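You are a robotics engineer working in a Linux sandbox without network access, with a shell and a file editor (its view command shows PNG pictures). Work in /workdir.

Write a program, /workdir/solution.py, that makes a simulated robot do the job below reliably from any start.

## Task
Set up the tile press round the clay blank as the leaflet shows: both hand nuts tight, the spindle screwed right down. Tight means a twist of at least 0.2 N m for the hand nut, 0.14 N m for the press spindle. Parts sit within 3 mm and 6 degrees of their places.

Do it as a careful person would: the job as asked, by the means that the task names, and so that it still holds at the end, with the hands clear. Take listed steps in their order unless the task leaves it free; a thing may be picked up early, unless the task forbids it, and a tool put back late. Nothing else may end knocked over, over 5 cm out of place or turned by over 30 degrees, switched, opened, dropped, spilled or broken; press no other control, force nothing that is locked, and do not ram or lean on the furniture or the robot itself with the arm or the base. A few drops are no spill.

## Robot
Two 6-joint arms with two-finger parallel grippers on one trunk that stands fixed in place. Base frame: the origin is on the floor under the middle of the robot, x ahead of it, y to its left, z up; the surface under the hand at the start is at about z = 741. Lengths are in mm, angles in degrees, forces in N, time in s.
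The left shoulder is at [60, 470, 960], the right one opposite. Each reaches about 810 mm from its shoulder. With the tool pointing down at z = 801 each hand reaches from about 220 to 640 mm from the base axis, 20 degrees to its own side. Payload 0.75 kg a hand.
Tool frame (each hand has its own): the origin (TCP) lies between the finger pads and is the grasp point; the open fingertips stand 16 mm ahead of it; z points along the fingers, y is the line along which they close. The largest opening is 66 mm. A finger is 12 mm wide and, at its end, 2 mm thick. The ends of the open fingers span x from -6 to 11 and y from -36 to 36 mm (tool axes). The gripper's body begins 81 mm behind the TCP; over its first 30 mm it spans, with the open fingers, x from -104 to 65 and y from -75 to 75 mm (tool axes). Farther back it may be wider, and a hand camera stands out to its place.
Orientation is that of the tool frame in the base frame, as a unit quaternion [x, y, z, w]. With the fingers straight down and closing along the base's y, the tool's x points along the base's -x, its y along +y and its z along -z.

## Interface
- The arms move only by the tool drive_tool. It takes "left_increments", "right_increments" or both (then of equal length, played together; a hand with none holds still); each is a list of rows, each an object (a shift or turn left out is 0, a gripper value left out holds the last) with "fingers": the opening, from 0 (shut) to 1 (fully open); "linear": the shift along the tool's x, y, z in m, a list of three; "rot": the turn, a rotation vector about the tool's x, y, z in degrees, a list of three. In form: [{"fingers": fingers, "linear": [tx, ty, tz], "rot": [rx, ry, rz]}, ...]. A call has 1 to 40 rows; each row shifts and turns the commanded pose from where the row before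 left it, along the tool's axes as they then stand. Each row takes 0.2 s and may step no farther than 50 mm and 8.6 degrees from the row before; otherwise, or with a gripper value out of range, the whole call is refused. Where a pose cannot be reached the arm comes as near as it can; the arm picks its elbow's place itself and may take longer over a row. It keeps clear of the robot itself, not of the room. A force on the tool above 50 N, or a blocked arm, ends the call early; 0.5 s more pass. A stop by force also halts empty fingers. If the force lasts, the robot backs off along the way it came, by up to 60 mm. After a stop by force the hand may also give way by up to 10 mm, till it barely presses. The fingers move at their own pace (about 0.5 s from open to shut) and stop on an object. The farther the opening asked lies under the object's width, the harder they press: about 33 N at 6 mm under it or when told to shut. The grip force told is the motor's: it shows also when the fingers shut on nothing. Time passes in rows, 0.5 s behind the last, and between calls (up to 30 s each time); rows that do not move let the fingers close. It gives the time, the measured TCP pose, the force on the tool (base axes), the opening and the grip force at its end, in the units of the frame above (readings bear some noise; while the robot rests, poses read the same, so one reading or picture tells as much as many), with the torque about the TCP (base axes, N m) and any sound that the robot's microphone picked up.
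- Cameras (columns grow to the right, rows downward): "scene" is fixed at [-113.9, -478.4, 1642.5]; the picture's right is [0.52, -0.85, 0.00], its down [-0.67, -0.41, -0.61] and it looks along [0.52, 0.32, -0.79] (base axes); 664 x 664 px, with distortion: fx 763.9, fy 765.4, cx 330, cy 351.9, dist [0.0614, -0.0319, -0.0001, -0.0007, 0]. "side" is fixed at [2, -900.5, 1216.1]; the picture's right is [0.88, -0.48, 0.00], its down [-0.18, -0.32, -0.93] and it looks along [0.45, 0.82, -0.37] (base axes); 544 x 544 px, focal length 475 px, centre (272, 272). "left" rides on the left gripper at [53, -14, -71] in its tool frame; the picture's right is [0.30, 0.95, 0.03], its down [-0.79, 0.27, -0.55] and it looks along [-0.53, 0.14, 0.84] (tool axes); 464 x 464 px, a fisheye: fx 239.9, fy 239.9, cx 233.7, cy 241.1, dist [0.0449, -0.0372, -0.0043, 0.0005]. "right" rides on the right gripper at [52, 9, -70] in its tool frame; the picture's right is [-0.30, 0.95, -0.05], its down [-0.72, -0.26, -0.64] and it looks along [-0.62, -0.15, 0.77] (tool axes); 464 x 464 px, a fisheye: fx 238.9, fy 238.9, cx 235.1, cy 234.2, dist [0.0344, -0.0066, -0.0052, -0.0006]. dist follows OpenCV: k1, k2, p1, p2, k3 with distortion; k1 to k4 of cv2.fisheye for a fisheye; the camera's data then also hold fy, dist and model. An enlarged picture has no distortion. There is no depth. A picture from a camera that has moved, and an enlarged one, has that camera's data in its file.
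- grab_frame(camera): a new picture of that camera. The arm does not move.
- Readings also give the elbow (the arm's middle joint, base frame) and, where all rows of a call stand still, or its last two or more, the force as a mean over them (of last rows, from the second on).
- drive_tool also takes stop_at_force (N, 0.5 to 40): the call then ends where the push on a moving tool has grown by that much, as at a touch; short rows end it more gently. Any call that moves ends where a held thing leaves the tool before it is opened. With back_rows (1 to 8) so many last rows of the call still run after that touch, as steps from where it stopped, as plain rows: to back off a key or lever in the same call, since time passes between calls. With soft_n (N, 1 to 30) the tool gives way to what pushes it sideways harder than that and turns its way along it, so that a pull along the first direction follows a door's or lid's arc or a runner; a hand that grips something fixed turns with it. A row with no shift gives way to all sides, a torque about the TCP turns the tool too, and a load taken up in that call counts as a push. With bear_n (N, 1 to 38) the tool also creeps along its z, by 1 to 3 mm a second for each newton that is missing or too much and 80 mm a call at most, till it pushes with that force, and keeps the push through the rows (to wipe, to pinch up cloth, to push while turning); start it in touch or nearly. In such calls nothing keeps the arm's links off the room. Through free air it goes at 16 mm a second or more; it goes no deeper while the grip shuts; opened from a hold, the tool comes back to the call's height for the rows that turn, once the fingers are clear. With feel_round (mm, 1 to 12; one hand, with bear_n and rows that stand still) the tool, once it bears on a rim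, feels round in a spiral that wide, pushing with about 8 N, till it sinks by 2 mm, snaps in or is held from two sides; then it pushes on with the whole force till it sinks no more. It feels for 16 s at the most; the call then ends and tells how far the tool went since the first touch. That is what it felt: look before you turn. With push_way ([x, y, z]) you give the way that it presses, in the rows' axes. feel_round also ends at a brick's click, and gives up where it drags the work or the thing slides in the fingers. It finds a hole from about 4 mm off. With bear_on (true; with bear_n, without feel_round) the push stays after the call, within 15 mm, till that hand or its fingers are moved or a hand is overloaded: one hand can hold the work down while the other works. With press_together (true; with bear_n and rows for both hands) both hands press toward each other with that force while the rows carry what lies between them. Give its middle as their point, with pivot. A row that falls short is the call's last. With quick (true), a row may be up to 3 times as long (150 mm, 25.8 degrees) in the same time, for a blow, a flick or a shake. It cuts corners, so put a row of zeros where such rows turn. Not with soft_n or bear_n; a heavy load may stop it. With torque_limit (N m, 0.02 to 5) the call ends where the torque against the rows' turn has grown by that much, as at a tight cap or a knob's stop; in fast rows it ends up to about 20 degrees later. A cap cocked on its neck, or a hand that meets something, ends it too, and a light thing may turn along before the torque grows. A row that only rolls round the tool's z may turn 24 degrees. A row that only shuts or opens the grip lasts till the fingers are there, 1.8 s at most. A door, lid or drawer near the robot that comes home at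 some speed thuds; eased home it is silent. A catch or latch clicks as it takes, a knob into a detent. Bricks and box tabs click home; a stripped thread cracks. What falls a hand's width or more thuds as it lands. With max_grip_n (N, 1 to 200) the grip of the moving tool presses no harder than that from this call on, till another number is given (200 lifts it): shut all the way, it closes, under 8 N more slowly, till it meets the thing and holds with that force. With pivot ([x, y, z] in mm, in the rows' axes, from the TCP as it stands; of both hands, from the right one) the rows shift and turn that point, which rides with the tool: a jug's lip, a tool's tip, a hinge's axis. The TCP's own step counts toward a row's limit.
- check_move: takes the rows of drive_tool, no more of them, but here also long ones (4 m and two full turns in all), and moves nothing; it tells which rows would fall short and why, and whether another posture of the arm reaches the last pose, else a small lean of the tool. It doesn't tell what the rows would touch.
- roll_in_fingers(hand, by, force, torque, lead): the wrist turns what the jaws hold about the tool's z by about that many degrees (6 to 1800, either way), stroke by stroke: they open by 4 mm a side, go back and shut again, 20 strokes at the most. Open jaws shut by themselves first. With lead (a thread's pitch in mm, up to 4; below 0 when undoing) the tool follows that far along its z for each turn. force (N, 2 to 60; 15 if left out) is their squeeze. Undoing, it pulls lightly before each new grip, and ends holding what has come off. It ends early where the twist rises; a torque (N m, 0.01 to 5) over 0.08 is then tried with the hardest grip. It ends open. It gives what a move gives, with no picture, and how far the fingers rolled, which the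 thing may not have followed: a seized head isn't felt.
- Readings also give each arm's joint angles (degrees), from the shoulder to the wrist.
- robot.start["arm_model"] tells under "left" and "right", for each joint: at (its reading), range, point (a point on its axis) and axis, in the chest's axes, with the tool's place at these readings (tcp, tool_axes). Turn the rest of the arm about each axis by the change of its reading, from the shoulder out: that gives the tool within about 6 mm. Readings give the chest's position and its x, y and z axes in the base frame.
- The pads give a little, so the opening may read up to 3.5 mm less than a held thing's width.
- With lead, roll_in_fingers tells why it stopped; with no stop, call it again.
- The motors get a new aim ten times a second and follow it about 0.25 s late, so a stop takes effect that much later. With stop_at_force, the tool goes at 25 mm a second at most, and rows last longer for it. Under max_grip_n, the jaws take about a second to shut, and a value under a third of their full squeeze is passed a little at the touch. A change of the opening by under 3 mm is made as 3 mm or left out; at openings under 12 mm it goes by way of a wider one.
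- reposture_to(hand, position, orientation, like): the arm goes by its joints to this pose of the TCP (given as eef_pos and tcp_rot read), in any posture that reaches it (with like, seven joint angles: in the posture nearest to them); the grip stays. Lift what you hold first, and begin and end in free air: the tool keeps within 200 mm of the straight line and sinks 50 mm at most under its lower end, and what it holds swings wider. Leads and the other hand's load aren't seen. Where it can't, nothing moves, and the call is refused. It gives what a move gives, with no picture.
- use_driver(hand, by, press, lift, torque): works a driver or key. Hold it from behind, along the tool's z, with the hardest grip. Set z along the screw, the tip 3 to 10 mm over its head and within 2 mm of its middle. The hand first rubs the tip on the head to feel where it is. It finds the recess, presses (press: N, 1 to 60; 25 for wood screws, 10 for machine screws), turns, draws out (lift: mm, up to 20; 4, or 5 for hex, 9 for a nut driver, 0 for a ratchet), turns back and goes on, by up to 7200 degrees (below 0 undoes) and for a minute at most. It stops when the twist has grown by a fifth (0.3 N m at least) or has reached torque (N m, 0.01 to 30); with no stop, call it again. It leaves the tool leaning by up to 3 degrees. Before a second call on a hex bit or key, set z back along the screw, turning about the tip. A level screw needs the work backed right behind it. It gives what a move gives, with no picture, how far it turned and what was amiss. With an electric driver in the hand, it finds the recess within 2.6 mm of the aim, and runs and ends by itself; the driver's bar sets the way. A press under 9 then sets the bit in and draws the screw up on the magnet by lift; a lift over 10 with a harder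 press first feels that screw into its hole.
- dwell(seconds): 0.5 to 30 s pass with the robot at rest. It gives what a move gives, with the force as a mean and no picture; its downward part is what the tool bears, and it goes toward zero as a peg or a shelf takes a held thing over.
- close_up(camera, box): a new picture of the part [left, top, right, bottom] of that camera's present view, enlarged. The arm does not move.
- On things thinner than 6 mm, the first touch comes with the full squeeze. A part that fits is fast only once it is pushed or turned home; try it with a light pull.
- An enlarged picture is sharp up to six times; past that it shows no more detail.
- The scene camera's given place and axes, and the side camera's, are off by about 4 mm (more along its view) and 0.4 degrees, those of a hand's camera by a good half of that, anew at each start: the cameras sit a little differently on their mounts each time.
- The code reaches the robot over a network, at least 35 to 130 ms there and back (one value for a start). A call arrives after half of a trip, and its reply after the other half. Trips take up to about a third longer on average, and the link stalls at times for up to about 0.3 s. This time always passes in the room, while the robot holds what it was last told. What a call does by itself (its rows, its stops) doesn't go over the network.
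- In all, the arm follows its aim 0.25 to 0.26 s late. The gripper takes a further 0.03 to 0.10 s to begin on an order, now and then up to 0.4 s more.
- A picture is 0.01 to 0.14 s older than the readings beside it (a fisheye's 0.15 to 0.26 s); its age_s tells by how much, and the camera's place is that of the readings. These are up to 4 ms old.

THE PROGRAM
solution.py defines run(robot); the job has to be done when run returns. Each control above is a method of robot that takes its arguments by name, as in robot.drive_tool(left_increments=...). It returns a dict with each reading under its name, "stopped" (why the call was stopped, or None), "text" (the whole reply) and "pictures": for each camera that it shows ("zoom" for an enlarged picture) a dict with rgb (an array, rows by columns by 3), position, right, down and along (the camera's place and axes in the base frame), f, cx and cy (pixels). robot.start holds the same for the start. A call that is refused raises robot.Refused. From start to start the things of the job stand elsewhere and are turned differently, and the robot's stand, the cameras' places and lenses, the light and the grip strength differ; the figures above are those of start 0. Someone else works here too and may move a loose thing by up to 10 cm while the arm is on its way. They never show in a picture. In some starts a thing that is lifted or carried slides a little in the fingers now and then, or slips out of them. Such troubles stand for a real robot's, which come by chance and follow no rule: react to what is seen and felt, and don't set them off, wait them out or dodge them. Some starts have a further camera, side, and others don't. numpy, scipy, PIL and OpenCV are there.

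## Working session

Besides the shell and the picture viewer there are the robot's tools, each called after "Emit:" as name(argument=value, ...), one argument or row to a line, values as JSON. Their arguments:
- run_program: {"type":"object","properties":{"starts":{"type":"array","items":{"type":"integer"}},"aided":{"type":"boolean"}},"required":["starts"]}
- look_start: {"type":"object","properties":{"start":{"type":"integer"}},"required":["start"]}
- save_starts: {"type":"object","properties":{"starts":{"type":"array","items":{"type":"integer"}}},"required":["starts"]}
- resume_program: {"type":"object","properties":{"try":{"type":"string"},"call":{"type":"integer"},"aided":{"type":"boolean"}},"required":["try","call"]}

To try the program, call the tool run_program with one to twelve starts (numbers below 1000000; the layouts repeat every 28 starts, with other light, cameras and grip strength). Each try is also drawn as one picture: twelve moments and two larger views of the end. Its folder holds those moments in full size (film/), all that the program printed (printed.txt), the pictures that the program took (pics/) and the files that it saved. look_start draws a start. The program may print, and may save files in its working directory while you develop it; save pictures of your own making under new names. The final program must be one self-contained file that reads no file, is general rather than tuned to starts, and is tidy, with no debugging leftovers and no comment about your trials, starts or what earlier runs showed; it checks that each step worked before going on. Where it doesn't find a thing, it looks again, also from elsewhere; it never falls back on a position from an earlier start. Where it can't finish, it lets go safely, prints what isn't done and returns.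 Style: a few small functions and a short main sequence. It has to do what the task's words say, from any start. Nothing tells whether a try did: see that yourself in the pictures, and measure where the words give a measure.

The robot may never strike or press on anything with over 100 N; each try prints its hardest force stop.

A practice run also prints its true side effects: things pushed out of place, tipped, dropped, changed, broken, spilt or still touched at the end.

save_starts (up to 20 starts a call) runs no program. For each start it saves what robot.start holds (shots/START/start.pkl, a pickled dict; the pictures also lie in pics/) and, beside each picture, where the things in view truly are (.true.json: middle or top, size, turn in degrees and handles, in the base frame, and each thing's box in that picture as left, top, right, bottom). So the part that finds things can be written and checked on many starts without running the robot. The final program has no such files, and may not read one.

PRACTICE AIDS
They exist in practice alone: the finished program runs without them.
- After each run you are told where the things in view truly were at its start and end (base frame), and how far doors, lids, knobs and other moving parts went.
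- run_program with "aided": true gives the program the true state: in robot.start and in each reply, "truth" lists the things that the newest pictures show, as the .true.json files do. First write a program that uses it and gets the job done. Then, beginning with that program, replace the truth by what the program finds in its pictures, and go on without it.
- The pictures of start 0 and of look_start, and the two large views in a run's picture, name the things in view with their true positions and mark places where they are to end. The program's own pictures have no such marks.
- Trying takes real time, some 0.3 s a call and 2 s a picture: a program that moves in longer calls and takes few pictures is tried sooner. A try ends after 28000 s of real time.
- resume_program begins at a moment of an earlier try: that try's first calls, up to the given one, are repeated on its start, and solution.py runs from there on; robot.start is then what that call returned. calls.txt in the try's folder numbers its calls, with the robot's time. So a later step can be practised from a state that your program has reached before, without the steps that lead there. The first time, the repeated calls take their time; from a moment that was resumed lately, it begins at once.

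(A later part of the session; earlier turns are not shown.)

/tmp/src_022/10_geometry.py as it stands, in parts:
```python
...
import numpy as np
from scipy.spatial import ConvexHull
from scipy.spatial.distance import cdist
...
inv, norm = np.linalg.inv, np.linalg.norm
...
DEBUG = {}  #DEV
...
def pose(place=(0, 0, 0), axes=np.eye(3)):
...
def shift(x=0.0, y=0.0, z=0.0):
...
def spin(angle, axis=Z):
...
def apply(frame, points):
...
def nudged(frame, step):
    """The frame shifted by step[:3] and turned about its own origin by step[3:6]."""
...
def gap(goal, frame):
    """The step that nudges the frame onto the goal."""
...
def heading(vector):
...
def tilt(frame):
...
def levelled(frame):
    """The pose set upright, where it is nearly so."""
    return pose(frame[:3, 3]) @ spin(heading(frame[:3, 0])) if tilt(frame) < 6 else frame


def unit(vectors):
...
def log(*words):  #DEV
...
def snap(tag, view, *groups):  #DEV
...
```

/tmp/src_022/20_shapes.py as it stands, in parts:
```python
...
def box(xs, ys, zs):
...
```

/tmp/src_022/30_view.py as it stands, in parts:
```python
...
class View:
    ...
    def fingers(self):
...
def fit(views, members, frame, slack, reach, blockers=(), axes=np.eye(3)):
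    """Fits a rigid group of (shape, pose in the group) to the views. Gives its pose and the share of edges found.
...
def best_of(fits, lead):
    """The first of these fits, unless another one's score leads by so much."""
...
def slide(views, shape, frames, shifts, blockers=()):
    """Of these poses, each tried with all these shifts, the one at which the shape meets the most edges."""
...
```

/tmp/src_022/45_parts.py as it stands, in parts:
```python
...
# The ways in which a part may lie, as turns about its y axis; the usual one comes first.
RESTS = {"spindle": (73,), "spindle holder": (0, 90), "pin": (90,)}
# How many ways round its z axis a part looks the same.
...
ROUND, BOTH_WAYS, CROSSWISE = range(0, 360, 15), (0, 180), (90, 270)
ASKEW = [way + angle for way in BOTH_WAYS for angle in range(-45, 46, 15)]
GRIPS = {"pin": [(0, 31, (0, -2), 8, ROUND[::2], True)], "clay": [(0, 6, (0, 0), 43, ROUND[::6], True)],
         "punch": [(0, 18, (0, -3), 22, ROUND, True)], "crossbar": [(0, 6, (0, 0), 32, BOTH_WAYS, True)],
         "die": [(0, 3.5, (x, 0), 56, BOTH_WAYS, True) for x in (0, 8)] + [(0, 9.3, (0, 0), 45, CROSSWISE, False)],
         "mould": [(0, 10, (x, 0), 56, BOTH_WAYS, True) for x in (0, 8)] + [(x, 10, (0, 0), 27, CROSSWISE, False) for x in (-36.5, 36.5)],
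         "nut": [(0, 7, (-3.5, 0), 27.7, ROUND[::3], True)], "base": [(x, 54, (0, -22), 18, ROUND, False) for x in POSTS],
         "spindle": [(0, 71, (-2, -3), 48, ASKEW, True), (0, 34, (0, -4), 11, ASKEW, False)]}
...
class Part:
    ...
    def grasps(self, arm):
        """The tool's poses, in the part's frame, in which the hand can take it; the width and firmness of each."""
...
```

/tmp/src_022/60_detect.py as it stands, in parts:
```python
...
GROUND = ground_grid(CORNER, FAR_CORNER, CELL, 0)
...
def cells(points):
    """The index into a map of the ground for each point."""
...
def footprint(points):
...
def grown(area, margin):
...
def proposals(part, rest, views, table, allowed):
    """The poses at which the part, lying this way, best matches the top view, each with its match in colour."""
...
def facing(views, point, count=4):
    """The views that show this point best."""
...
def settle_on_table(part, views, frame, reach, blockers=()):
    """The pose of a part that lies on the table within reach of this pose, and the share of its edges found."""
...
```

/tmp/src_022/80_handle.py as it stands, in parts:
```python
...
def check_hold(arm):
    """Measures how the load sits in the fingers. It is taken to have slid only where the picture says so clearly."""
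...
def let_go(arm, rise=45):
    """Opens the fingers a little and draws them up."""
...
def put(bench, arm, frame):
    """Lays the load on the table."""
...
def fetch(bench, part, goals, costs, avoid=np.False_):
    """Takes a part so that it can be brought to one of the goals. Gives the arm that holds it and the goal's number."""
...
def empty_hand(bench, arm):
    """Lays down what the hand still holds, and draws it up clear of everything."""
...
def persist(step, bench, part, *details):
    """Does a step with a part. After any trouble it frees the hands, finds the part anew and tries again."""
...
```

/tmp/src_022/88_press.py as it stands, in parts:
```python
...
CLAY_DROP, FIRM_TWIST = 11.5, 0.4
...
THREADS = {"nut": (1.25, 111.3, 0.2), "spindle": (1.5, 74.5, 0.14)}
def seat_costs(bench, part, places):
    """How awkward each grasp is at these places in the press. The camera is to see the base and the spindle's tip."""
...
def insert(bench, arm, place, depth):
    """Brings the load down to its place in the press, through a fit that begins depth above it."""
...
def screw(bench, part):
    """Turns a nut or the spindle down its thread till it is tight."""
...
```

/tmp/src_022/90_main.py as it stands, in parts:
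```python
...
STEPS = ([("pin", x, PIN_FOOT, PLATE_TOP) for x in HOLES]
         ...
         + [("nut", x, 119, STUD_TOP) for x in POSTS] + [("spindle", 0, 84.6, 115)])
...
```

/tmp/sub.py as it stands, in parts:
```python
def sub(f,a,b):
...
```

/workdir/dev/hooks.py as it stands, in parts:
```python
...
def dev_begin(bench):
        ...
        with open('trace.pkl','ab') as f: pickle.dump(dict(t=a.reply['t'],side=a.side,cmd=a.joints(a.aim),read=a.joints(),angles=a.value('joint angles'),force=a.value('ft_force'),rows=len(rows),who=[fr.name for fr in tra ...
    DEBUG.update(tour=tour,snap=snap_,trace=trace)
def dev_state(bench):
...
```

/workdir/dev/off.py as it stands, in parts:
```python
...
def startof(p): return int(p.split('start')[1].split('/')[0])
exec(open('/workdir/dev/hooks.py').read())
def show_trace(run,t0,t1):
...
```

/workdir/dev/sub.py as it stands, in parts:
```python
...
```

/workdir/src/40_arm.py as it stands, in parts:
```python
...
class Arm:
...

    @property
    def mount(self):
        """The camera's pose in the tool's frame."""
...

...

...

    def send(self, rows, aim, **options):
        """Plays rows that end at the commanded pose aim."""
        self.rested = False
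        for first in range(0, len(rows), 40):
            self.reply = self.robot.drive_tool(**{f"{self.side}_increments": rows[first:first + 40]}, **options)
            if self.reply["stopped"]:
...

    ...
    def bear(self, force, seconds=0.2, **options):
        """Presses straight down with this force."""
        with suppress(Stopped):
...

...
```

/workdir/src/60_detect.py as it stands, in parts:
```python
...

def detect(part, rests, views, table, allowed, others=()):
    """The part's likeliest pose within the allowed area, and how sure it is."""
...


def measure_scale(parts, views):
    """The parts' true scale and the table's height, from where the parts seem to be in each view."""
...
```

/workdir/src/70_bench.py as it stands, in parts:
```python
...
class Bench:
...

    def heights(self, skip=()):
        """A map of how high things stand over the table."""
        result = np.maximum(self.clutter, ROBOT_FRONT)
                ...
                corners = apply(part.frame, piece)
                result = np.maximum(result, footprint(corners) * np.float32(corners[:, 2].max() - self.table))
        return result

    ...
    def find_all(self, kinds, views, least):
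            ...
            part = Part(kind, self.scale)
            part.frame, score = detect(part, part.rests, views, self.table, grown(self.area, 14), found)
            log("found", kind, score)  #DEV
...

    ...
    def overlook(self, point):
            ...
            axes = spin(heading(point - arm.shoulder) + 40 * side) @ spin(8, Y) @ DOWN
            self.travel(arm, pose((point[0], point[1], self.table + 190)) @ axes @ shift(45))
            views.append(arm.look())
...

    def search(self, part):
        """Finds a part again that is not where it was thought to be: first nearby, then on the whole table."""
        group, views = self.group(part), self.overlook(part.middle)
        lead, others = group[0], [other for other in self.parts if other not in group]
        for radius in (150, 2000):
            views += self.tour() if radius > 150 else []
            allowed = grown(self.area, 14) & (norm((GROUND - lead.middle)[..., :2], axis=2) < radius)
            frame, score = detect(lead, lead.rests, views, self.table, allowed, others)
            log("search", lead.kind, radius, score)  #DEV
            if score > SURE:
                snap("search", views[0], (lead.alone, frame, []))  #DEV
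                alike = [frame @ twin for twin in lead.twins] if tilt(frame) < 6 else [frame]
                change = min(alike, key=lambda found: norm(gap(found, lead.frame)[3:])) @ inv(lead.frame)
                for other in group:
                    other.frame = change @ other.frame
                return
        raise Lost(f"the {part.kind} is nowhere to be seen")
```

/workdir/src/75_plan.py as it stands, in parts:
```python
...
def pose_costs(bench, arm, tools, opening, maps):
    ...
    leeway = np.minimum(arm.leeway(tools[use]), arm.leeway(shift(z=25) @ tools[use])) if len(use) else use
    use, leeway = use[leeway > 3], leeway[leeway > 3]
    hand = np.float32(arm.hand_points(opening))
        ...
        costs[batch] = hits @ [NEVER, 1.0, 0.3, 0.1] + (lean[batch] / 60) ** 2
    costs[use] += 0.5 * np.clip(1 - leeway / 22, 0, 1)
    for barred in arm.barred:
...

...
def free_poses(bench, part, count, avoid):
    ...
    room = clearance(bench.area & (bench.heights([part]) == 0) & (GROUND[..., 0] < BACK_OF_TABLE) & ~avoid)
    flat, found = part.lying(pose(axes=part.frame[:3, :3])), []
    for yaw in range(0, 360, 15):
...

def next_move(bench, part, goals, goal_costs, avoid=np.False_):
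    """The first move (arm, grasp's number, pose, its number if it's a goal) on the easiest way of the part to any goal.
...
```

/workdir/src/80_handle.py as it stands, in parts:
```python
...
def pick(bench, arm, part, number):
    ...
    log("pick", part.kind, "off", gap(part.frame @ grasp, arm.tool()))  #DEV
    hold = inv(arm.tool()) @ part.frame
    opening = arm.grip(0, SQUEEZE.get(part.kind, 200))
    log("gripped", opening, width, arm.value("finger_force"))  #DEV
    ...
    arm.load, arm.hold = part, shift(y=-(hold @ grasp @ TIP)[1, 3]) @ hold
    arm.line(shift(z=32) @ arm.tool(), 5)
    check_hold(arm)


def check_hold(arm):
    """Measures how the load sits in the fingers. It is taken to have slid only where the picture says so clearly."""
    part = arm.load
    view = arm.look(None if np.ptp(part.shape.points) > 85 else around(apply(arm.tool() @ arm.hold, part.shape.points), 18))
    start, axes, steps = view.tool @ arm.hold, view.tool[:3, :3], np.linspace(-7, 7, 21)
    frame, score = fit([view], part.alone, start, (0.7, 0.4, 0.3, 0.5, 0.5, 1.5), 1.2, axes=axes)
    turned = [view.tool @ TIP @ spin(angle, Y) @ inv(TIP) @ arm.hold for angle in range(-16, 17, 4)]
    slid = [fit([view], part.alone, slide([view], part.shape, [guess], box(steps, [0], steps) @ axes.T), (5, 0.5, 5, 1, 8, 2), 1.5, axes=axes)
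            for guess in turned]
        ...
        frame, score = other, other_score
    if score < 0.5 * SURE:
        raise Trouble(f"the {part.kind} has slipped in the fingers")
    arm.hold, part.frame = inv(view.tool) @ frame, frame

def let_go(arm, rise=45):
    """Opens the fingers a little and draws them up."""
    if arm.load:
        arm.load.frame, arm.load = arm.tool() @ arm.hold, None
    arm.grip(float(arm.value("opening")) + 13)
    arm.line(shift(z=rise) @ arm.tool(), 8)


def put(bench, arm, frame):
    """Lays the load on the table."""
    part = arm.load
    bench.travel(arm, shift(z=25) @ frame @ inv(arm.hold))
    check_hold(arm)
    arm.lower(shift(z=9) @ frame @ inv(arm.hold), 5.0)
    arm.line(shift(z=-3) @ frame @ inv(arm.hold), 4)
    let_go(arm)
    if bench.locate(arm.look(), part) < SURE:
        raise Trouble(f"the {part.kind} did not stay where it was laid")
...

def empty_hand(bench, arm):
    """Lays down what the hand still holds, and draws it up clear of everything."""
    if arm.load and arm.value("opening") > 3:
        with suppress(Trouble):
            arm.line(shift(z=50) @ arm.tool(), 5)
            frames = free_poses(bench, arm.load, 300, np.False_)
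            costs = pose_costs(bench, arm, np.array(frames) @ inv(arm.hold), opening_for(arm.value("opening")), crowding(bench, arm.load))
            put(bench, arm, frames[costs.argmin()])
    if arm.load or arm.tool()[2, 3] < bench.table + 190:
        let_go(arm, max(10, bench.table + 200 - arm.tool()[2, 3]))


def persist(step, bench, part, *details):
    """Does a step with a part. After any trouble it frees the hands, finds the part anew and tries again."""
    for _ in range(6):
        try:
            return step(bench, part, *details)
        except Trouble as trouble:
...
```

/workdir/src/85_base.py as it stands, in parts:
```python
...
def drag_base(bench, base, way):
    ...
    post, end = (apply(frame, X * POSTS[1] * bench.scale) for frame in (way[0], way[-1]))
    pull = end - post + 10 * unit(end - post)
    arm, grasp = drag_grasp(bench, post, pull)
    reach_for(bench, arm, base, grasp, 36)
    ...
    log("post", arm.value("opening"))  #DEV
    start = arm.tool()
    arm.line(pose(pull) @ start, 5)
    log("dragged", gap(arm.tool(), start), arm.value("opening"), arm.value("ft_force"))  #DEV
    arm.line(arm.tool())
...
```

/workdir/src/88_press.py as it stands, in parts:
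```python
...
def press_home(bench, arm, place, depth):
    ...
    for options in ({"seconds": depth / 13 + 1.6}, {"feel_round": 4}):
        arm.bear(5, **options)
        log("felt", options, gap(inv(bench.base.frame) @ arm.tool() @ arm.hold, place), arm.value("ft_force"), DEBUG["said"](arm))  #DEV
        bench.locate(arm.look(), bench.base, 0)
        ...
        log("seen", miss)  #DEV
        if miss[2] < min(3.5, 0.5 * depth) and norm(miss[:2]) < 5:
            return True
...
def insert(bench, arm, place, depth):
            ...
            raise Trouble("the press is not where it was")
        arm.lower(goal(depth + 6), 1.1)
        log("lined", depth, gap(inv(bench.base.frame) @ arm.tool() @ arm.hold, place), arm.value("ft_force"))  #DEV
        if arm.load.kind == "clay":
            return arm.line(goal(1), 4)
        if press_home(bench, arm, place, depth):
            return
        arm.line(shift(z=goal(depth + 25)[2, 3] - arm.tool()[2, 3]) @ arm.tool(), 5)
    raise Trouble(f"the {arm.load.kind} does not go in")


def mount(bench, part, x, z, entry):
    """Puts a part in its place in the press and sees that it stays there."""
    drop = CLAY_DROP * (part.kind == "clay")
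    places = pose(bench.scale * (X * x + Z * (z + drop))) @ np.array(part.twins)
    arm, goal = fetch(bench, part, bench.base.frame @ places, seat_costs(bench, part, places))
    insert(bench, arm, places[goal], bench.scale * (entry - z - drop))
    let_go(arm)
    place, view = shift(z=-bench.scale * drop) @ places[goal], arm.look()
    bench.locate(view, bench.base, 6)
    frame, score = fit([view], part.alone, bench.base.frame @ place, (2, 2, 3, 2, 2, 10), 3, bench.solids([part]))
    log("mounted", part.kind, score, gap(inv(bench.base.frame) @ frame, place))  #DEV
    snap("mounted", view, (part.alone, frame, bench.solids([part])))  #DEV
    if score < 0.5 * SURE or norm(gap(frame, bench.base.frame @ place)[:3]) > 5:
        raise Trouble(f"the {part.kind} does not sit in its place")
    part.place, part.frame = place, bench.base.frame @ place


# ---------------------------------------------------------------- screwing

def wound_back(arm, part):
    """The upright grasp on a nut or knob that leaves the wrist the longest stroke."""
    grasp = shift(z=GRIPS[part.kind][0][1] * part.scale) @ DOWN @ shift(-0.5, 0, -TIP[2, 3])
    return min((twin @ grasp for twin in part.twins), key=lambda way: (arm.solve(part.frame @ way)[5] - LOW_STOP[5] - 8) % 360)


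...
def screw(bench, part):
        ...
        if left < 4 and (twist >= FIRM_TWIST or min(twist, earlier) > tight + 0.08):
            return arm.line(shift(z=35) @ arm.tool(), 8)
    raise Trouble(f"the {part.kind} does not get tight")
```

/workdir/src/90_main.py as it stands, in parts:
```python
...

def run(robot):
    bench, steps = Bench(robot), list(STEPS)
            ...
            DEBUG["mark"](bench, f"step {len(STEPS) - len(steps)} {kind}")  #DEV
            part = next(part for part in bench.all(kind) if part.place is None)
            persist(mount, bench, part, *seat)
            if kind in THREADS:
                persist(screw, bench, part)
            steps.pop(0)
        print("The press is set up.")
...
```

```bash
cd /workdir && cat > /tmp/e.py <<'E'
exec(open('dev/sub.py').read())
G='src/10_geometry.py'
sub(G,'from scipy.spatial import','from scipy.optimize import linprog\nfrom scipy.spatial import')
sub(G,'if tilt(frame) < 6 else frame','if tilt(frame) < 2.5 else frame')
A='src/40_arm.py'
sub(A,'''        """Presses straight down with this force."""''','''        """Presses straight down with this force. Tells whether feeling round, if asked for, found a hole."""''')
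sub(A,'''**options)
        self.aim = self.reading()

''','''**options)
        self.aim = self.reading()
        return "sank" in str(self.reply["stopped"])

''')
P='src/45_parts.py'
sub(P,'"pin": (90,)}','"pin": (90, 0)}')
sub(P,'"pin": [(0, 31, (0, -2), 8','"pin": [(0, 28, (0, 0), 8')
sub(P,'"mould": [(0, 10, (x, 0), 56','"mould": [(0, 7, (x, 0), 56')
sub(P,'''    @property
    def middle(self):''','''    def may_rest(self):
        """The ways in which it may be laid down: the one nearest to how it is turned now, and the more usual ones."""
        return self.rests[:np.argmax([rest[2, :3] @ self.frame[2, :3] for rest in self.rests]) + 1]

    @property
    def middle(self):''')
D='src/60_detect.py'
s=open(D).read(); a=s.index('def detect('); b=s.index('def measure_scale')
s=s[:a]+'''def come_to_rest(part, frame, surface):
    """The pose, raised and tipped so that the part's middle is as low as this map of heights allows."""
    points, centre = apply(frame, part.shape.points), pose(apply(frame, part.shape.middle))
    x, y, _ = (points - centre[:3, 3]).T
    rise, *slopes = linprog([1, 0, 0], np.c_[-np.ones(len(x)), -y, x], points[:, 2] - surface[cells(points)],
                            bounds=[(None, None), (-0.8, 0.8), (-0.8, 0.8)]).x
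    return nudged(centre, np.r_[0, 0, rise, np.degrees(np.arctan(slopes)), 0]) @ inv(centre) @ frame


def settle_on_things(part, views, frame, surface, blockers):
    """The pose of a part that lies on or against other things near this pose, and the share of its edges found."""
    steps = np.linspace(-8, 8, 9)
    guesses = [come_to_rest(part, pose(step) @ frame, surface) for step in box((-5, 5), (-5, 5), [0])]
    return fit(views, part.alone, slide(views, part.shape, guesses, box(steps, steps, steps), blockers), [8] * 6, 5, blockers)


def detect(part, views, table, allowed, others, surface=None):
    """The part's likeliest pose within the allowed area, and how sure it is: on the table, or on a map of heights."""
    blockers, best = [solid for other in others for solid in other.solids], (None, 0.0)
    taken = np.any([footprint(other.points) for other in others], 0)
    level, allowed = (table, allowed & ~taken) if surface is None else (table + 15, allowed & grown(surface > table, 80))
    for rest in part.rests:
        for frame, hue in proposals(part, rest, views, level, allowed):
            near = facing(views, apply(frame, part.shape.middle))
            if near:
                frame, score = (settle_on_table(part, near, frame, 9, blockers) if surface is None
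                                else settle_on_things(part, near, frame, surface, blockers))
                DEBUG.setdefault("cand", []).append((part.kind, frame, score, hue))  #DEV
                best = max(best, (frame, score * min(1.0, 2 * hue)), key=lambda found: found[1])
    return best


'''+s[b:]
open(D,'w').write(s)
B='src/70_bench.py'
sub(B,'detect(part, part.rests, views,','detect(part, views,')
sub(B,'''    def heights(self, skip=()):
        """A map of how high things stand over the table."""''','''    def heights(self, skip=(), below=np.inf):
        """A map of how high things stand over the table."""''')
sub(B,'''                result = np.maximum(result, footprint(corners) * np.float32(corners[:, 2].max() - self.table))
''','''                height = np.float32(corners[:, 2].max() - self.table)
                result = np.maximum(result, footprint(corners) * height * (height < below))
''')
sub(B,'self.table + 190)) @ axes @ shift(45))','self.table + 200)) @ axes @ shift(45))')
s=open(B).read(); a=s.index('    def search(')
s=s[:a]+'''    def search(self, part):
        """Finds a part again that is not where it was thought to be: first nearby, then on the whole table."""
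        group, views = self.group(part), self.overlook(part.middle)
        lead, others = group[0], [other for other in self.parts if other not in group]
        surface = self.table - grown(-self.heights(group, 65), 2)
        for radius, enough in ((170, 1.25 * SURE), (2000, 0.8 * SURE)):
            views += self.tour() if radius > 170 else []
            DEBUG.get("searched", lambda *a: None)(self, part, views)  #DEV
            allowed = grown(self.area, 14) & (norm((GROUND - lead.middle)[..., :2], axis=2) < radius)
            frame, score = detect(lead, views, self.table, allowed, others)
            log("search", lead.kind, radius, score)  #DEV
            if score < 1.6 * SURE and len(group) == 1 and lead is not self.base:
                frame, score = best_of([(frame, score), detect(lead, views, self.table, allowed, others, surface)], 0.08)
                log("search on things", score, tilt(frame), frame[:3, 3])  #DEV
            if score > enough:
                snap("search", views[0], (lead.alone, frame, []))  #DEV
                alike = [frame @ twin for twin in lead.twins] if tilt(frame) < 6 else [frame]
                change = min(alike, key=lambda found: norm(gap(found, lead.frame)[3:])) @ inv(lead.frame)
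                for other in group:
                    other.frame = change @ other.frame
                return
        raise Lost(f"the {part.kind} is nowhere to be seen")
'''
open(B,'w').write(s)
L='src/75_plan.py'
s=open(L).read(); a=s.index('    flat, found = part.lying'); b=s.index('def next_move')
s=s[:a]+'''    attitudes, found = [spin(yaw) @ rest for yaw in ROUND for rest in part.may_rest()], []
    for k, attitude in enumerate(attitudes):
        points = apply(attitude, part.shape.points)
        points = np.r_[points[ConvexHull(points[:, :2]).vertices], points[::10]]
        found += [(*spot[:2], k, spare) for spot, spare in zip(SPOTS, room[cells(SPOTS[:, None] + points)].min(1)) if spare > 12]
    found = np.reshape(found, (-1, 4))
    appeal = np.minimum(found[:, 3], 35) / (1 + (found[:, 1] / 150) ** 2)
    chosen = found[np.argsort(bench.chance.exponential(size=len(found)) / appeal)[:count]]
    return [shift(x, y, bench.table) @ attitudes[int(k)] for x, y, k, _ in chosen]


'''+s[b:]
open(L,'w').write(s)
H='src/80_handle.py'
sub(H,'''    hold = inv(arm.tool()) @ part.frame
''','''    if np.ptp(part.points[:, 2]) < 9:
        arm.bear(2, 1.0)
    hold = inv(arm.tool()) @ part.frame
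''')
sub(H,'''    arm.line(shift(z=32) @ arm.tool(), 5)
''','''    arm.rise(32, 5)
''')
sub(H,'box(steps, [0], steps) @ axes.T','box(steps, [0], steps + 3) @ axes.T')
sub(H,'np.linspace(-7, 7, 21)','np.linspace(-7.7, 7.7, 23)')
sub(H,'if score < 0.5 * SURE:\n        raise Trouble(f"the {part.kind} has slipped','if score < 0.5 * SURE or view.opening < 3:\n        raise Trouble(f"the {part.kind} has slipped')
sub(H,'''def let_go(arm, rise=45):
    """Opens the fingers a little and draws them up."""
    if arm.load:
        arm.load.frame, arm.load = arm.tool() @ arm.hold, None
    arm.grip(float(arm.value("opening")) + 13)
    arm.line(shift(z=rise) @ arm.tool(), 8)
''','''def let_go(arm, height=45):
    """Opens the fingers a little and draws them up."""
    arm.load = None
    arm.grip(float(arm.value("opening")) + 13)
    arm.rise(height)
''')
sub(H,'''    let_go(arm)
    if bench.locate''','''    part.frame = frame
    let_go(arm)
    if bench.locate''')
s=open(H).read(); a=s.index('def empty_hand'); b=s.index('def persist')
s=s[:a]+'''def empty_hand(bench, arm):
    """Lays down what the hand still holds, and draws it up clear of everything."""
    for _ in range(2):
        if arm.load:
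            arm.load.frame = arm.tool() @ arm.hold
        if arm.load and arm.value("opening") > 3:
            with suppress(Trouble):
                arm.rise(50, 5)
                frames = np.array(free_poses(bench, arm.load, 400, np.False_))[:, None] @ np.array(arm.load.twins)
                tools = frames.reshape(-1, 4, 4) @ inv(arm.hold)
                costs = pose_costs(bench, arm, tools, opening_for(arm.value("opening")), crowding(bench, arm.load))
                put(bench, arm, tools[costs.argmin()] @ arm.hold, False)
    if arm.load or arm.tool()[2, 3] < bench.table + 190:
        let_go(arm, max(10, bench.table + 200 - arm.tool()[2, 3]))


'''+s[b:]
open(H,'w').write(s)
sub(H,'''def put(bench, arm, frame):
    """Lays the load on the table."""
    part = arm.load
    bench.travel(arm, shift(z=25) @ frame @ inv(arm.hold))
    check_hold(arm)
''','''def put(bench, arm, frame):
    """Lays the load on the table."""
    part = arm.load
    bench.travel(arm, shift(z=25) @ frame @ inv(arm.hold))
    measure_hold(arm)
''')
sub(H,'@ arm.hold, False)','@ arm.hold)')
sub(H,'def check_hold(arm):','def measure_hold(arm):')
sub(H,'''    if score < 0.5 * SURE or view.opening < 3:
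        raise Trouble(f"the {part.kind} has slipped in the fingers")
    arm.hold, part.frame = inv(view.tool) @ frame, frame
''','''    if view.opening < 3:
        raise Trouble(f"the {part.kind} has slipped out of the fingers")
    if score > 0.5 * SURE:
        arm.hold, part.frame = inv(view.tool) @ frame, frame
    return score > 0.5 * SURE
''')
sub(H,'''    arm.rise(32, 5)
    check_hold(arm)
''','''    arm.rise(32, 5)
    measure_hold(arm)
''')
sub(H,'"""Measures how the load sits in the fingers. It is taken to have slid only where the picture says so clearly."""','"""Measures how the load sits in the fingers, and tells whether it was recognised there.\n    It is taken to have slid only where the picture says so clearly."""')
S='src/85_base.py'
sub(S,'''    pull = end - post + 10 * unit(end - post)
''','''    pull = end - post + 3 * unit(end - post)
''')
sub(S,'''    start = arm.tool()
    arm.line(pose(pull) @ start, 5)
''','''    start = aim = arm.tool()
    for share in (0.3, 0.65, 1):
        before, aim = aim, pose(pull * share + np.clip(gap(aim, arm.tool())[:3], -60, 60) * [1, 1, 0]) @ start
        arm.follow(straight(before, aim, 5))
''')
R='src/88_press.py'
sub(R,'''        arm.bear(5, **options)
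''','''        found = arm.bear(5, **options)
''')
sub(R,'if miss[2] < min(3.5, 0.5 * depth) and','if miss[2] < min(3.5, 0.3 * depth) + 1.5 * found and')
sub(R,'''        check_hold(arm)
''','''        if not measure_hold(arm):
            raise Trouble(f"the {arm.load.kind} has shifted in the fingers")
''')
sub(R,'''        arm.lower(goal(depth + 6), 1.1)''','''        arm.lower(goal(depth + 6), 0.7)''')
sub(R,'''            return arm.line(goal(1), 4)
''','''            fingertips = apply(goal(0), arm.hand_points(40))[:, 2].min()
            return arm.line(goal(bench.all("mould")[0].points[:, 2].max() + 3 - fingertips), 4)
''')
sub(R,'''        arm.line(shift(z=goal(depth + 25)[2, 3] - arm.tool()[2, 3]) @ arm.tool(), 5)
''','''        arm.rise(goal(depth + 25)[2, 3] - arm.tool()[2, 3], 5)
''')
s=open(R).read(); a=s.index('def mount('); b=s.index('# ---------------------------------------------------------------- screwing')
s=s[:a]+'''def mount(bench, part, x, z, entry):
    """Puts a part in its place in the press. The fingers can't follow the clay into the mould: it slides the last bit."""
    drop = CLAY_DROP * (part.kind == "clay")
    places = pose(bench.scale * (X * x + Z * (z + drop))) @ np.array(part.twins)
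    arm, goal = fetch(bench, part, bench.base.frame @ places, seat_costs(bench, part, places))
    insert(bench, arm, places[goal], bench.scale * (entry - z - drop))
    part.place = shift(z=-bench.scale * drop) @ places[goal]
    part.frame = bench.base.frame @ part.place
    let_go(arm)


def check_seat(bench, part):
    """Looks whether a part sits in its place in the press."""
    view = min(bench.arms, key=lambda arm: norm(arm.tool()[:3, 3] - part.middle)).look()
    bench.locate(view, bench.base, 6)
    frame, score = fit([view], part.alone, part.frame, (2, 2, 3, 2, 2, 10), 3, bench.solids([part]))
    log("mounted", part.kind, score, gap(frame, part.frame))  #DEV
    snap("mounted", view, (part.alone, frame, bench.solids([part])))  #DEV
    if score < 0.5 * SURE or norm(gap(frame, part.frame)[:2]) > 4:
        part.place = None
        raise Trouble(f"the {part.kind} does not sit in its place")


'''+s[b:]
open(R,'w').write(s)
sub(R,'return arm.line(shift(z=35) @ arm.tool(), 8)','return arm.rise(35)')
M='src/90_main.py'
sub(M,'''def run(robot):''','''def assemble(bench, part, *seat):
    """Does one step of the leaflet, or what is left of it."""
    if part.place is None:
        mount(bench, part, *seat)
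    check_seat(bench, part)
    if part.kind in THREADS:
        screw(bench, part)


def run(robot):''')
sub(M,'''            part = next(part for part in bench.all(kind) if part.place is None)
            persist(mount, bench, part, *seat)
            if kind in THREADS:
                persist(screw, bench, part)
''','''            persist(assemble, bench, next(part for part in bench.all(kind) if part.place is None), *seat)
''')
sub('dev/hooks.py',"    DEBUG.update(tour=tour,","""    def searched(b,part,views):
        with open('searches.pkl','ab') as f: pickle.dump(dict(part=b.parts.index(part),state=dev_state(b)|dict(area=np.packbits(b.area),clutter=np.packbits(b.clutter>0)),views=[rec(v) for v in views],truth=robot.grab_frame(camera=views[0].arm.side).get('truth') if DEBUG.get('search_truth') else None),f)
    DEBUG.update(searched=searched,tour=tour,""")
E
python3 /tmp/e.py; mkdir -p /tmp/v; (python3 dev/t_plan.py 21 0 1 2 3 4 5 6 7 8 9 10 11 12 > /tmp/p1.txt 2>&1 & python3 dev/t_plan.py 13 14 15 16 17 18 19 20 22 23 24 25 26 27 > /tmp/p2.txt 2>&1; wait); cat /tmp/p1.txt /tmp/p2.txt
```

```text
21 punR0> D9R10 D9L0 |1.4 pinL10 pinL5 dieL15> dieL5 mouL0 claR20 punR15 croR15 nutL15 nutR25 !!!spindle t27
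0 croR0> punR10> D11R4 D13R0 |0.0 pinR10 pinR15 dieL5> dieR5 mouL5> mouR5 claR0 punR0 croR0 nutR0 nutL0> nutR10 spiR49 t20
1 D12L0 |0.0 pinL10 pinL20 dieL5 mouL0 claL0 punL25 croL0 nutL15 nutR20> nutL0 spiR7> spiL49 t12
2 croL10> D12L0 |0.0 pinL10 pinL15 dieL5 mouL0 claL0 punL15 croL10 nutL10 nutL15 spiL49 t10
3 punR0> D11R4 D13R0 |0.1 pinR15 pinR15 dieL5> dieR10 mouL10> mouR15 claL5> claR20 punR0 croR5 nutR0 nutR5 spiR49 t19
4 D8R10 |0.5 pinL10 pinL10 dieL0 mouL15> mouL0 claL0 punR20 croR45 nutR25 nutR0 spiR16> spiR48 t11
5 croL0> D13L4 |0.4 pinL10 pinL10 dieL5 mouL0 claL0 punL15 croL0 nutL15 nutR20 spiR48 t13
6 D3L4 D13L19 |0.3 pinL10 pinL10 dieL5 mouL0 claL15 punR35 croL0 nutR20 nutR10> nutL0 spiR16> spiL49 t21
7 mouL15> D13L4 D13L0 |0.2 pinL10 pinL10 dieL40> dieL5 mouL5 claL0 punR30> punL5 croR5> croL10 nutR10> nutL5 nutR5> nutL10 spiR44> spiR15> spiL49 t24
8 nutL0> D2L29 D13L10 D12L0 |0.0 pinL10 pinL20 dieL5 mouL0 claR5> claL10 punL25 croL5 nutL0 nutR10> nutL5 spiR2> spiL49 t19
9 D11L14 D13L25 |0.6 pinL10 pinL10 dieL0 mouL0 claL5 punR15> punL10 croL25 nutL15 nutR25 spiL49 t15
10 dieL5> D12L10 D13L0 |0.6 pinL10 pinL10 dieL5 mouL0 claR15> claL10 punR20> punL10 croL5 nutR10> nutL5 nutL0 spiR12> spiL52 t19
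11 dieL0> D13L10 |0.4 pinL10 pinL10 dieL5 mouL0 claR10> claL10 punL20 croL0 nutL0 nutR0> nutL5 spiR7> spiL49 t15
12 D8R0 |4.6 pinR35 pinR35 dieL45> dieR5 mouL5> mouR10 claR5 punR0 croR0 nutR0 nutL5> nutR10 spiR29> spiR48 t13
13 mouL50> dieL5> dieR25> D13L44 D13L10 D12L0 |0.0 pinL10 pinL10 dieR25> dieL5 mouR15> mouL5 claR15> claL15 punR15> punL15 croL10 nutL5 nutR10> nutL10 spiR47> spiL49 t25
14 D4R0 |1.2 pinR20 pinR15 dieL10 mouL15> mouL10 claL10 punR5 croL45 nutR15 nutR20 spiR49 t8
15 D11R14 D13R0 |0.0 pinR15 pinR10 dieR0 mouL30> mouR0 claL10> claR20 punR5 croR10 nutR0 nutR0 spiR57 t13
16 croR15> croL5> D12R4 D13R10 |0.0 pinR15 pinR10 dieL30> dieR5 mouL20> mouR10 claL5> claR20 punR0 croL15> croR15 nutR5 nutR0 spiR48 t15
17 dieL0> D13L10 D13L0 |0.2 pinL10 pinL10 dieL0 mouL10 claR10> claL0 punR5> punL5 croL10 nutL30 nutL5 spiR23> spiL48 t19
18 mouL0> D13L25 D12L15 D13L4 |0.7 pinL10 pinL10 dieL0 mouL0 claL0 punL10 croL15 nutR5> nutL10 nutR5> nutL10 spiR26> spiL48 t20
19 croR10> D13R4 |1.0 pinL15 pinL15 dieL35> dieL5 mouL15 claL5 punR15 croR5 nutR15 nutR5 spiR49 t11
20 D13L0 |0.6 pinL10 pinL20 dieL5 mouL0 claL15 punL30 croL5 nutR25 nutL35 spiR2> spiL49 t11
22 |0.3 pinL10 pinL10 dieL0 mouL20> mouL0 claL10 punL25 croL10 nutL0 nutL0 spiL15> spiL49 t9
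23 dieL10> D13L25 |0.5 pinL10 pinL10 dieL0 mouL0 claR30 punL20 croL15 nutL10 nutR0> nutL10 spiR2> spiR48 t17
24 croR0> D13R0 D13R15 |0.2 pinL15 pinL5 dieR20> dieR0 mouL15 claR5 punR0 croR0 nutR15 nutL0 spiR15> spiR48 t15
25 croL25> D12R4 |2.0 pinL20 pinL5 dieL20> dieL5 mouL15> mouL15 claL15 punR0 croL15 nutR0 nutR0 spiR57 t14
26 mouL0> D9L49 D13L14 D10L14 |0.3 pinL10 pinL10 dieL20> dieL0 mouL0 claR10> claL10 punR5> punL10 croR10> croL20 nutL0 nutR35 spiR15> spiL49 t23
27 |0.2 pinL10 pinL10 dieL0 mouL15> mouL0 claL0 punL30 croL10 nutL15 nutR10> nutL5 spiR15> spiL48 t9
```

```bash
cd /workdir && cat > /tmp/z.py <<'E'
import sys; __name__='x'
exec(open('/workdir/dev/t_plan.py').read()); quiet()
for s in list(range(28))+[28,35,49,56,63,1021]:
    b=truth_bench(s); o=f'{s}: '
    for p in b.parts:
        r=min(norm((p.middle-a.shoulder)[:2]) for a in b.arms)
        if r>600 and p.kind in GRIPS and p.kind!='base': o+=f'{p.kind} r{r:.0f} {p.middle[:2].round()} c{grasp_costs(b,p,[p.frame]).min():.1f}; '
    print(o)
b=truth_bench(21); p=b.all('spindle')[0]; G,W,F=p.grasps(b.arms[0]); T=p.frame@G
print(p.frame)
for a in b.arms:
    lw=a.leeway(T); ok=(lw>0)&(leaning(T)<80)
    print(a.side,heading(p.middle-a.shoulder),ok.sum())
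    hand=a.hand_points(60)
    for i in np.flatnonzero(ok)[:40]: print('  ',W[i],leaning(T[i]).round(),lw[i].round(1),'minz',(apply(T[i],a.hand_points(opening_for(W[i])))[:,2].min()-b.table).round(1),'ytilt',T[i,2,1].round(2))
E
python3 /tmp/z.py
```

```text
0: 
1: punch r625 [503. -29.] c0.3; 
2: spindle r661 [550.  27.] c0.3; 
3: mould r618 [525.  63.] c0.4; 
4: punch r614 [ 580. -144.] c0.3; mould r639 [570.  84.] c0.7; 
5: spindle r660 [583. -67.] c1.4; 
6: punch r688 [ 647. -111.] c0.7; 
7: punch r678 [613. -77.] c0.6; die r697 [604.  34.] c0.8; 
8: 
9: punch r631 [ 613. -166.] c0.4; 
10: punch r649 [ 595. -102.] c0.6; 
11: punch r642 [507. -10.] c0.4; 
12: die r668 [569.  37.] c1.0; spindle r663 [ 707. -325.] c0.5; 
13: spindle r707 [ 706. -183.] c1.0; 
14: mould r645 [552.  53.] c0.8; 
15: spindle r604 [ 657. -381.] c1.3; 
16: die r680 [619.  83.] c0.9; 
17: 
18: 
19: punch r629 [540. -63.] c0.4; die r654 [570.  61.] c0.7; 
20: punch r683 [590.  40.] c0.6; 
21: clay r605 [ 568. -141.] c1.1; die r616 [578. 136.] c0.3; spindle r723 [629. -24.] c1000.0; 
22: mould r660 [648. 171.] c0.8; 
23: 
24: mould r642 [621. 159.] c0.4; die r638 [ 600. -130.] c0.4; 
25: mould r627 [546.  74.] c0.6; die r648 [661. 229.] c0.8; 
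26: die r647 [651. 207.] c0.8; spindle r648 [ 618. -140.] c0.4; 
27: punch r678 [612.  77.] c0.6; mould r614 [618. 213.] c0.6; 
28: spindle r601 [ 656. -396.] c0.1; 
35: punch r678 [613. -77.] c0.6; die r697 [604.  34.] c0.8; 
49: clay r605 [ 568. -141.] c1.1; die r616 [578. 136.] c0.3; spindle r725 [631. -23.] c1000.0; 
56: 
63: punch r678 [613. -77.] c0.6; die r697 [604.  34.] c0.8; 
1021: spindle r706 [ 706. -185.] c1.0; 
[[  0.2   -0.74   0.64 605.49]
 [  0.22   0.67   0.71 -50.11]
 [ -0.96   0.     0.29 737.11]
 [  0.     0.     0.     1.  ]]
left -40.95844009028453 0
right 38.09669553335132 16
   10.23 59.0 0.8 minz 1.7 ytilt -0.48
   10.23 49.0 2.4 minz 4.0 ytilt -0.25
   10.23 44.0 0.4 minz 4.1 ytilt -0.25
   10.23 62.0 2.6 minz -1.5 ytilt 0.0
   10.23 57.0 1.0 minz 7.1 ytilt 0.0
   10.23 52.0 2.6 minz 7.0 ytilt 0.0
   10.23 47.0 1.4 minz 7.0 ytilt 0.0
   10.23 55.0 0.3 minz -12.2 ytilt 0.48
   10.23 59.0 1.0 minz -24.1 ytilt 0.48
   10.23 44.0 1.5 minz 4.1 ytilt 0.25
   10.23 49.0 2.9 minz -2.7 ytilt 0.25
   10.23 42.0 0.4 minz 7.1 ytilt 0.0
   10.23 47.0 2.1 minz 5.0 ytilt 0.0
   10.23 52.0 2.2 minz -8.5 ytilt 0.0
   10.23 57.0 1.2 minz -21.9 ytilt 0.0
   10.23 62.0 2.2 minz -35.0 ytilt 0.0
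```

View /workdir/shots/21/pics/000_scene.png

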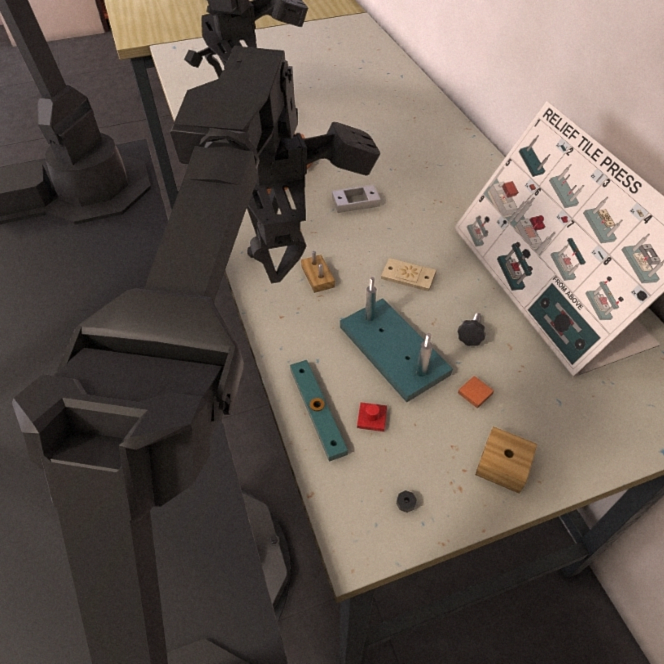

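```bash
cd /workdir && cat > /tmp/e.py <<'E'
exec(open('dev/sub.py').read())
L='src/75_plan.py'
sub(L,'use[leeway > 3], leeway[leeway > 3]','use[leeway > 0], leeway[leeway > 0]')
sub(L,'costs[use] += 0.5 * np.clip(1 - leeway / 22, 0, 1)','costs[use] += np.interp(leeway, (0, 4, 22), (4, 0.4, 0))')
E
python3 /tmp/e.py; python3 dev/t_plan.py 21 49 13
cat > dev/x_drop.py <<'E'
def run(robot):
    bench=Bench(robot); dev_begin(bench); DEBUG['search_truth']=1
    bench.survey(); dev_mark(bench,'survey'); rng=np.random.default_rng(int(bench.base.middle[0]*100))
    def drop(bench,part,h,over):
        goals=free_poses(bench,part,150,np.False_)
        if part.kind=='pin': goals=[g for g in goals if tilt(g)<1]
        arm,g=fetch(bench,part,goals,grasp_costs(bench,part,goals))
        fr=goals[g]
        if over:
            c=[p for p in bench.parts if p is not part and p.kind in('base','crossbar','die','mould','pin holder') and norm((p.middle-arm.shoulder)[:2])<600]
            if c:
                o=c[rng.integers(len(c))]; q=apply(o.frame,[rng.uniform(-30,30),rng.choice([-1,1])*rng.uniform(.4,1.2)*o.shape.points[:,1].max(),0]); fr=pose((q-apply(fr,part.shape.middle))*[1,1,0])@fr; log('OVER',o.kind)
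        bench.travel(arm,shift(z=h)@fr@inv(arm.hold))
        part.frame=arm.tool()@arm.hold; arm.load=None; op=(float(arm.value('opening'))+6)/66
        if over: arm.grip(op*66)
        else:
            d=unit(np.array([420,0,0])-arm.tool()[:3,3]*[1,1,0])*36; l=(arm.aim[:3,:3].T@d/1000)
            arm.send([{'linear':(-l).tolist()}]*2+[{}]+[{'linear':l.tolist()}]+[{'linear':l.tolist(),'fingers':op}]*2,pose(d)@arm.aim)
        log('DROPPED',part.kind,h,over); robot.dwell(seconds=1); dev_truth(bench,arm,part.kind)
        empty_hand(bench,arm); bench.search(part); log('FOUND',part.middle,tilt(part.frame))
    for kind,i,h,over in (('nut',0,60,0),('nut',1,140,0),('punch',0,100,0),('clay',0,60,1),('pin',0,60,0),('nut',0,60,1),('crossbar',0,60,1)):
        try:
            persist(drop,bench,bench.all(kind)[i],h,over)
            if kind=='pin': persist(assemble,bench,bench.all(kind)[i],*STEPS[0][1:])
        except Exception: log('EXC',traceback.format_exc()[-300:])
E
dev/build.sh dev/hooks.py dev/x_drop.py
```

```text
21 punR0> D9R10 D9L0 |1.4 pinL10 pinL5 dieL15> dieL5 mouL0 claR20 punR15 croR15 nutL15 nutR25 spiR52> spiR48 t28
49 punR0> D9R10 D9L0 |1.4 pinL10 pinL5 dieL15> dieL5 mouL0 claR20 punR15 croR15 nutL15 nutR25 spiR47> spiR48 t28
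13 mouL50> dieL5> dieR25> D13L49 D13L10 D12L0 |0.0 pinL10 pinL10 dieR30> dieL5 mouR15> mouL10 claR15> claL15 punR15> punL15 croL10 nutL5 nutR10> nutL10 spiR47> spiL49 t27
```

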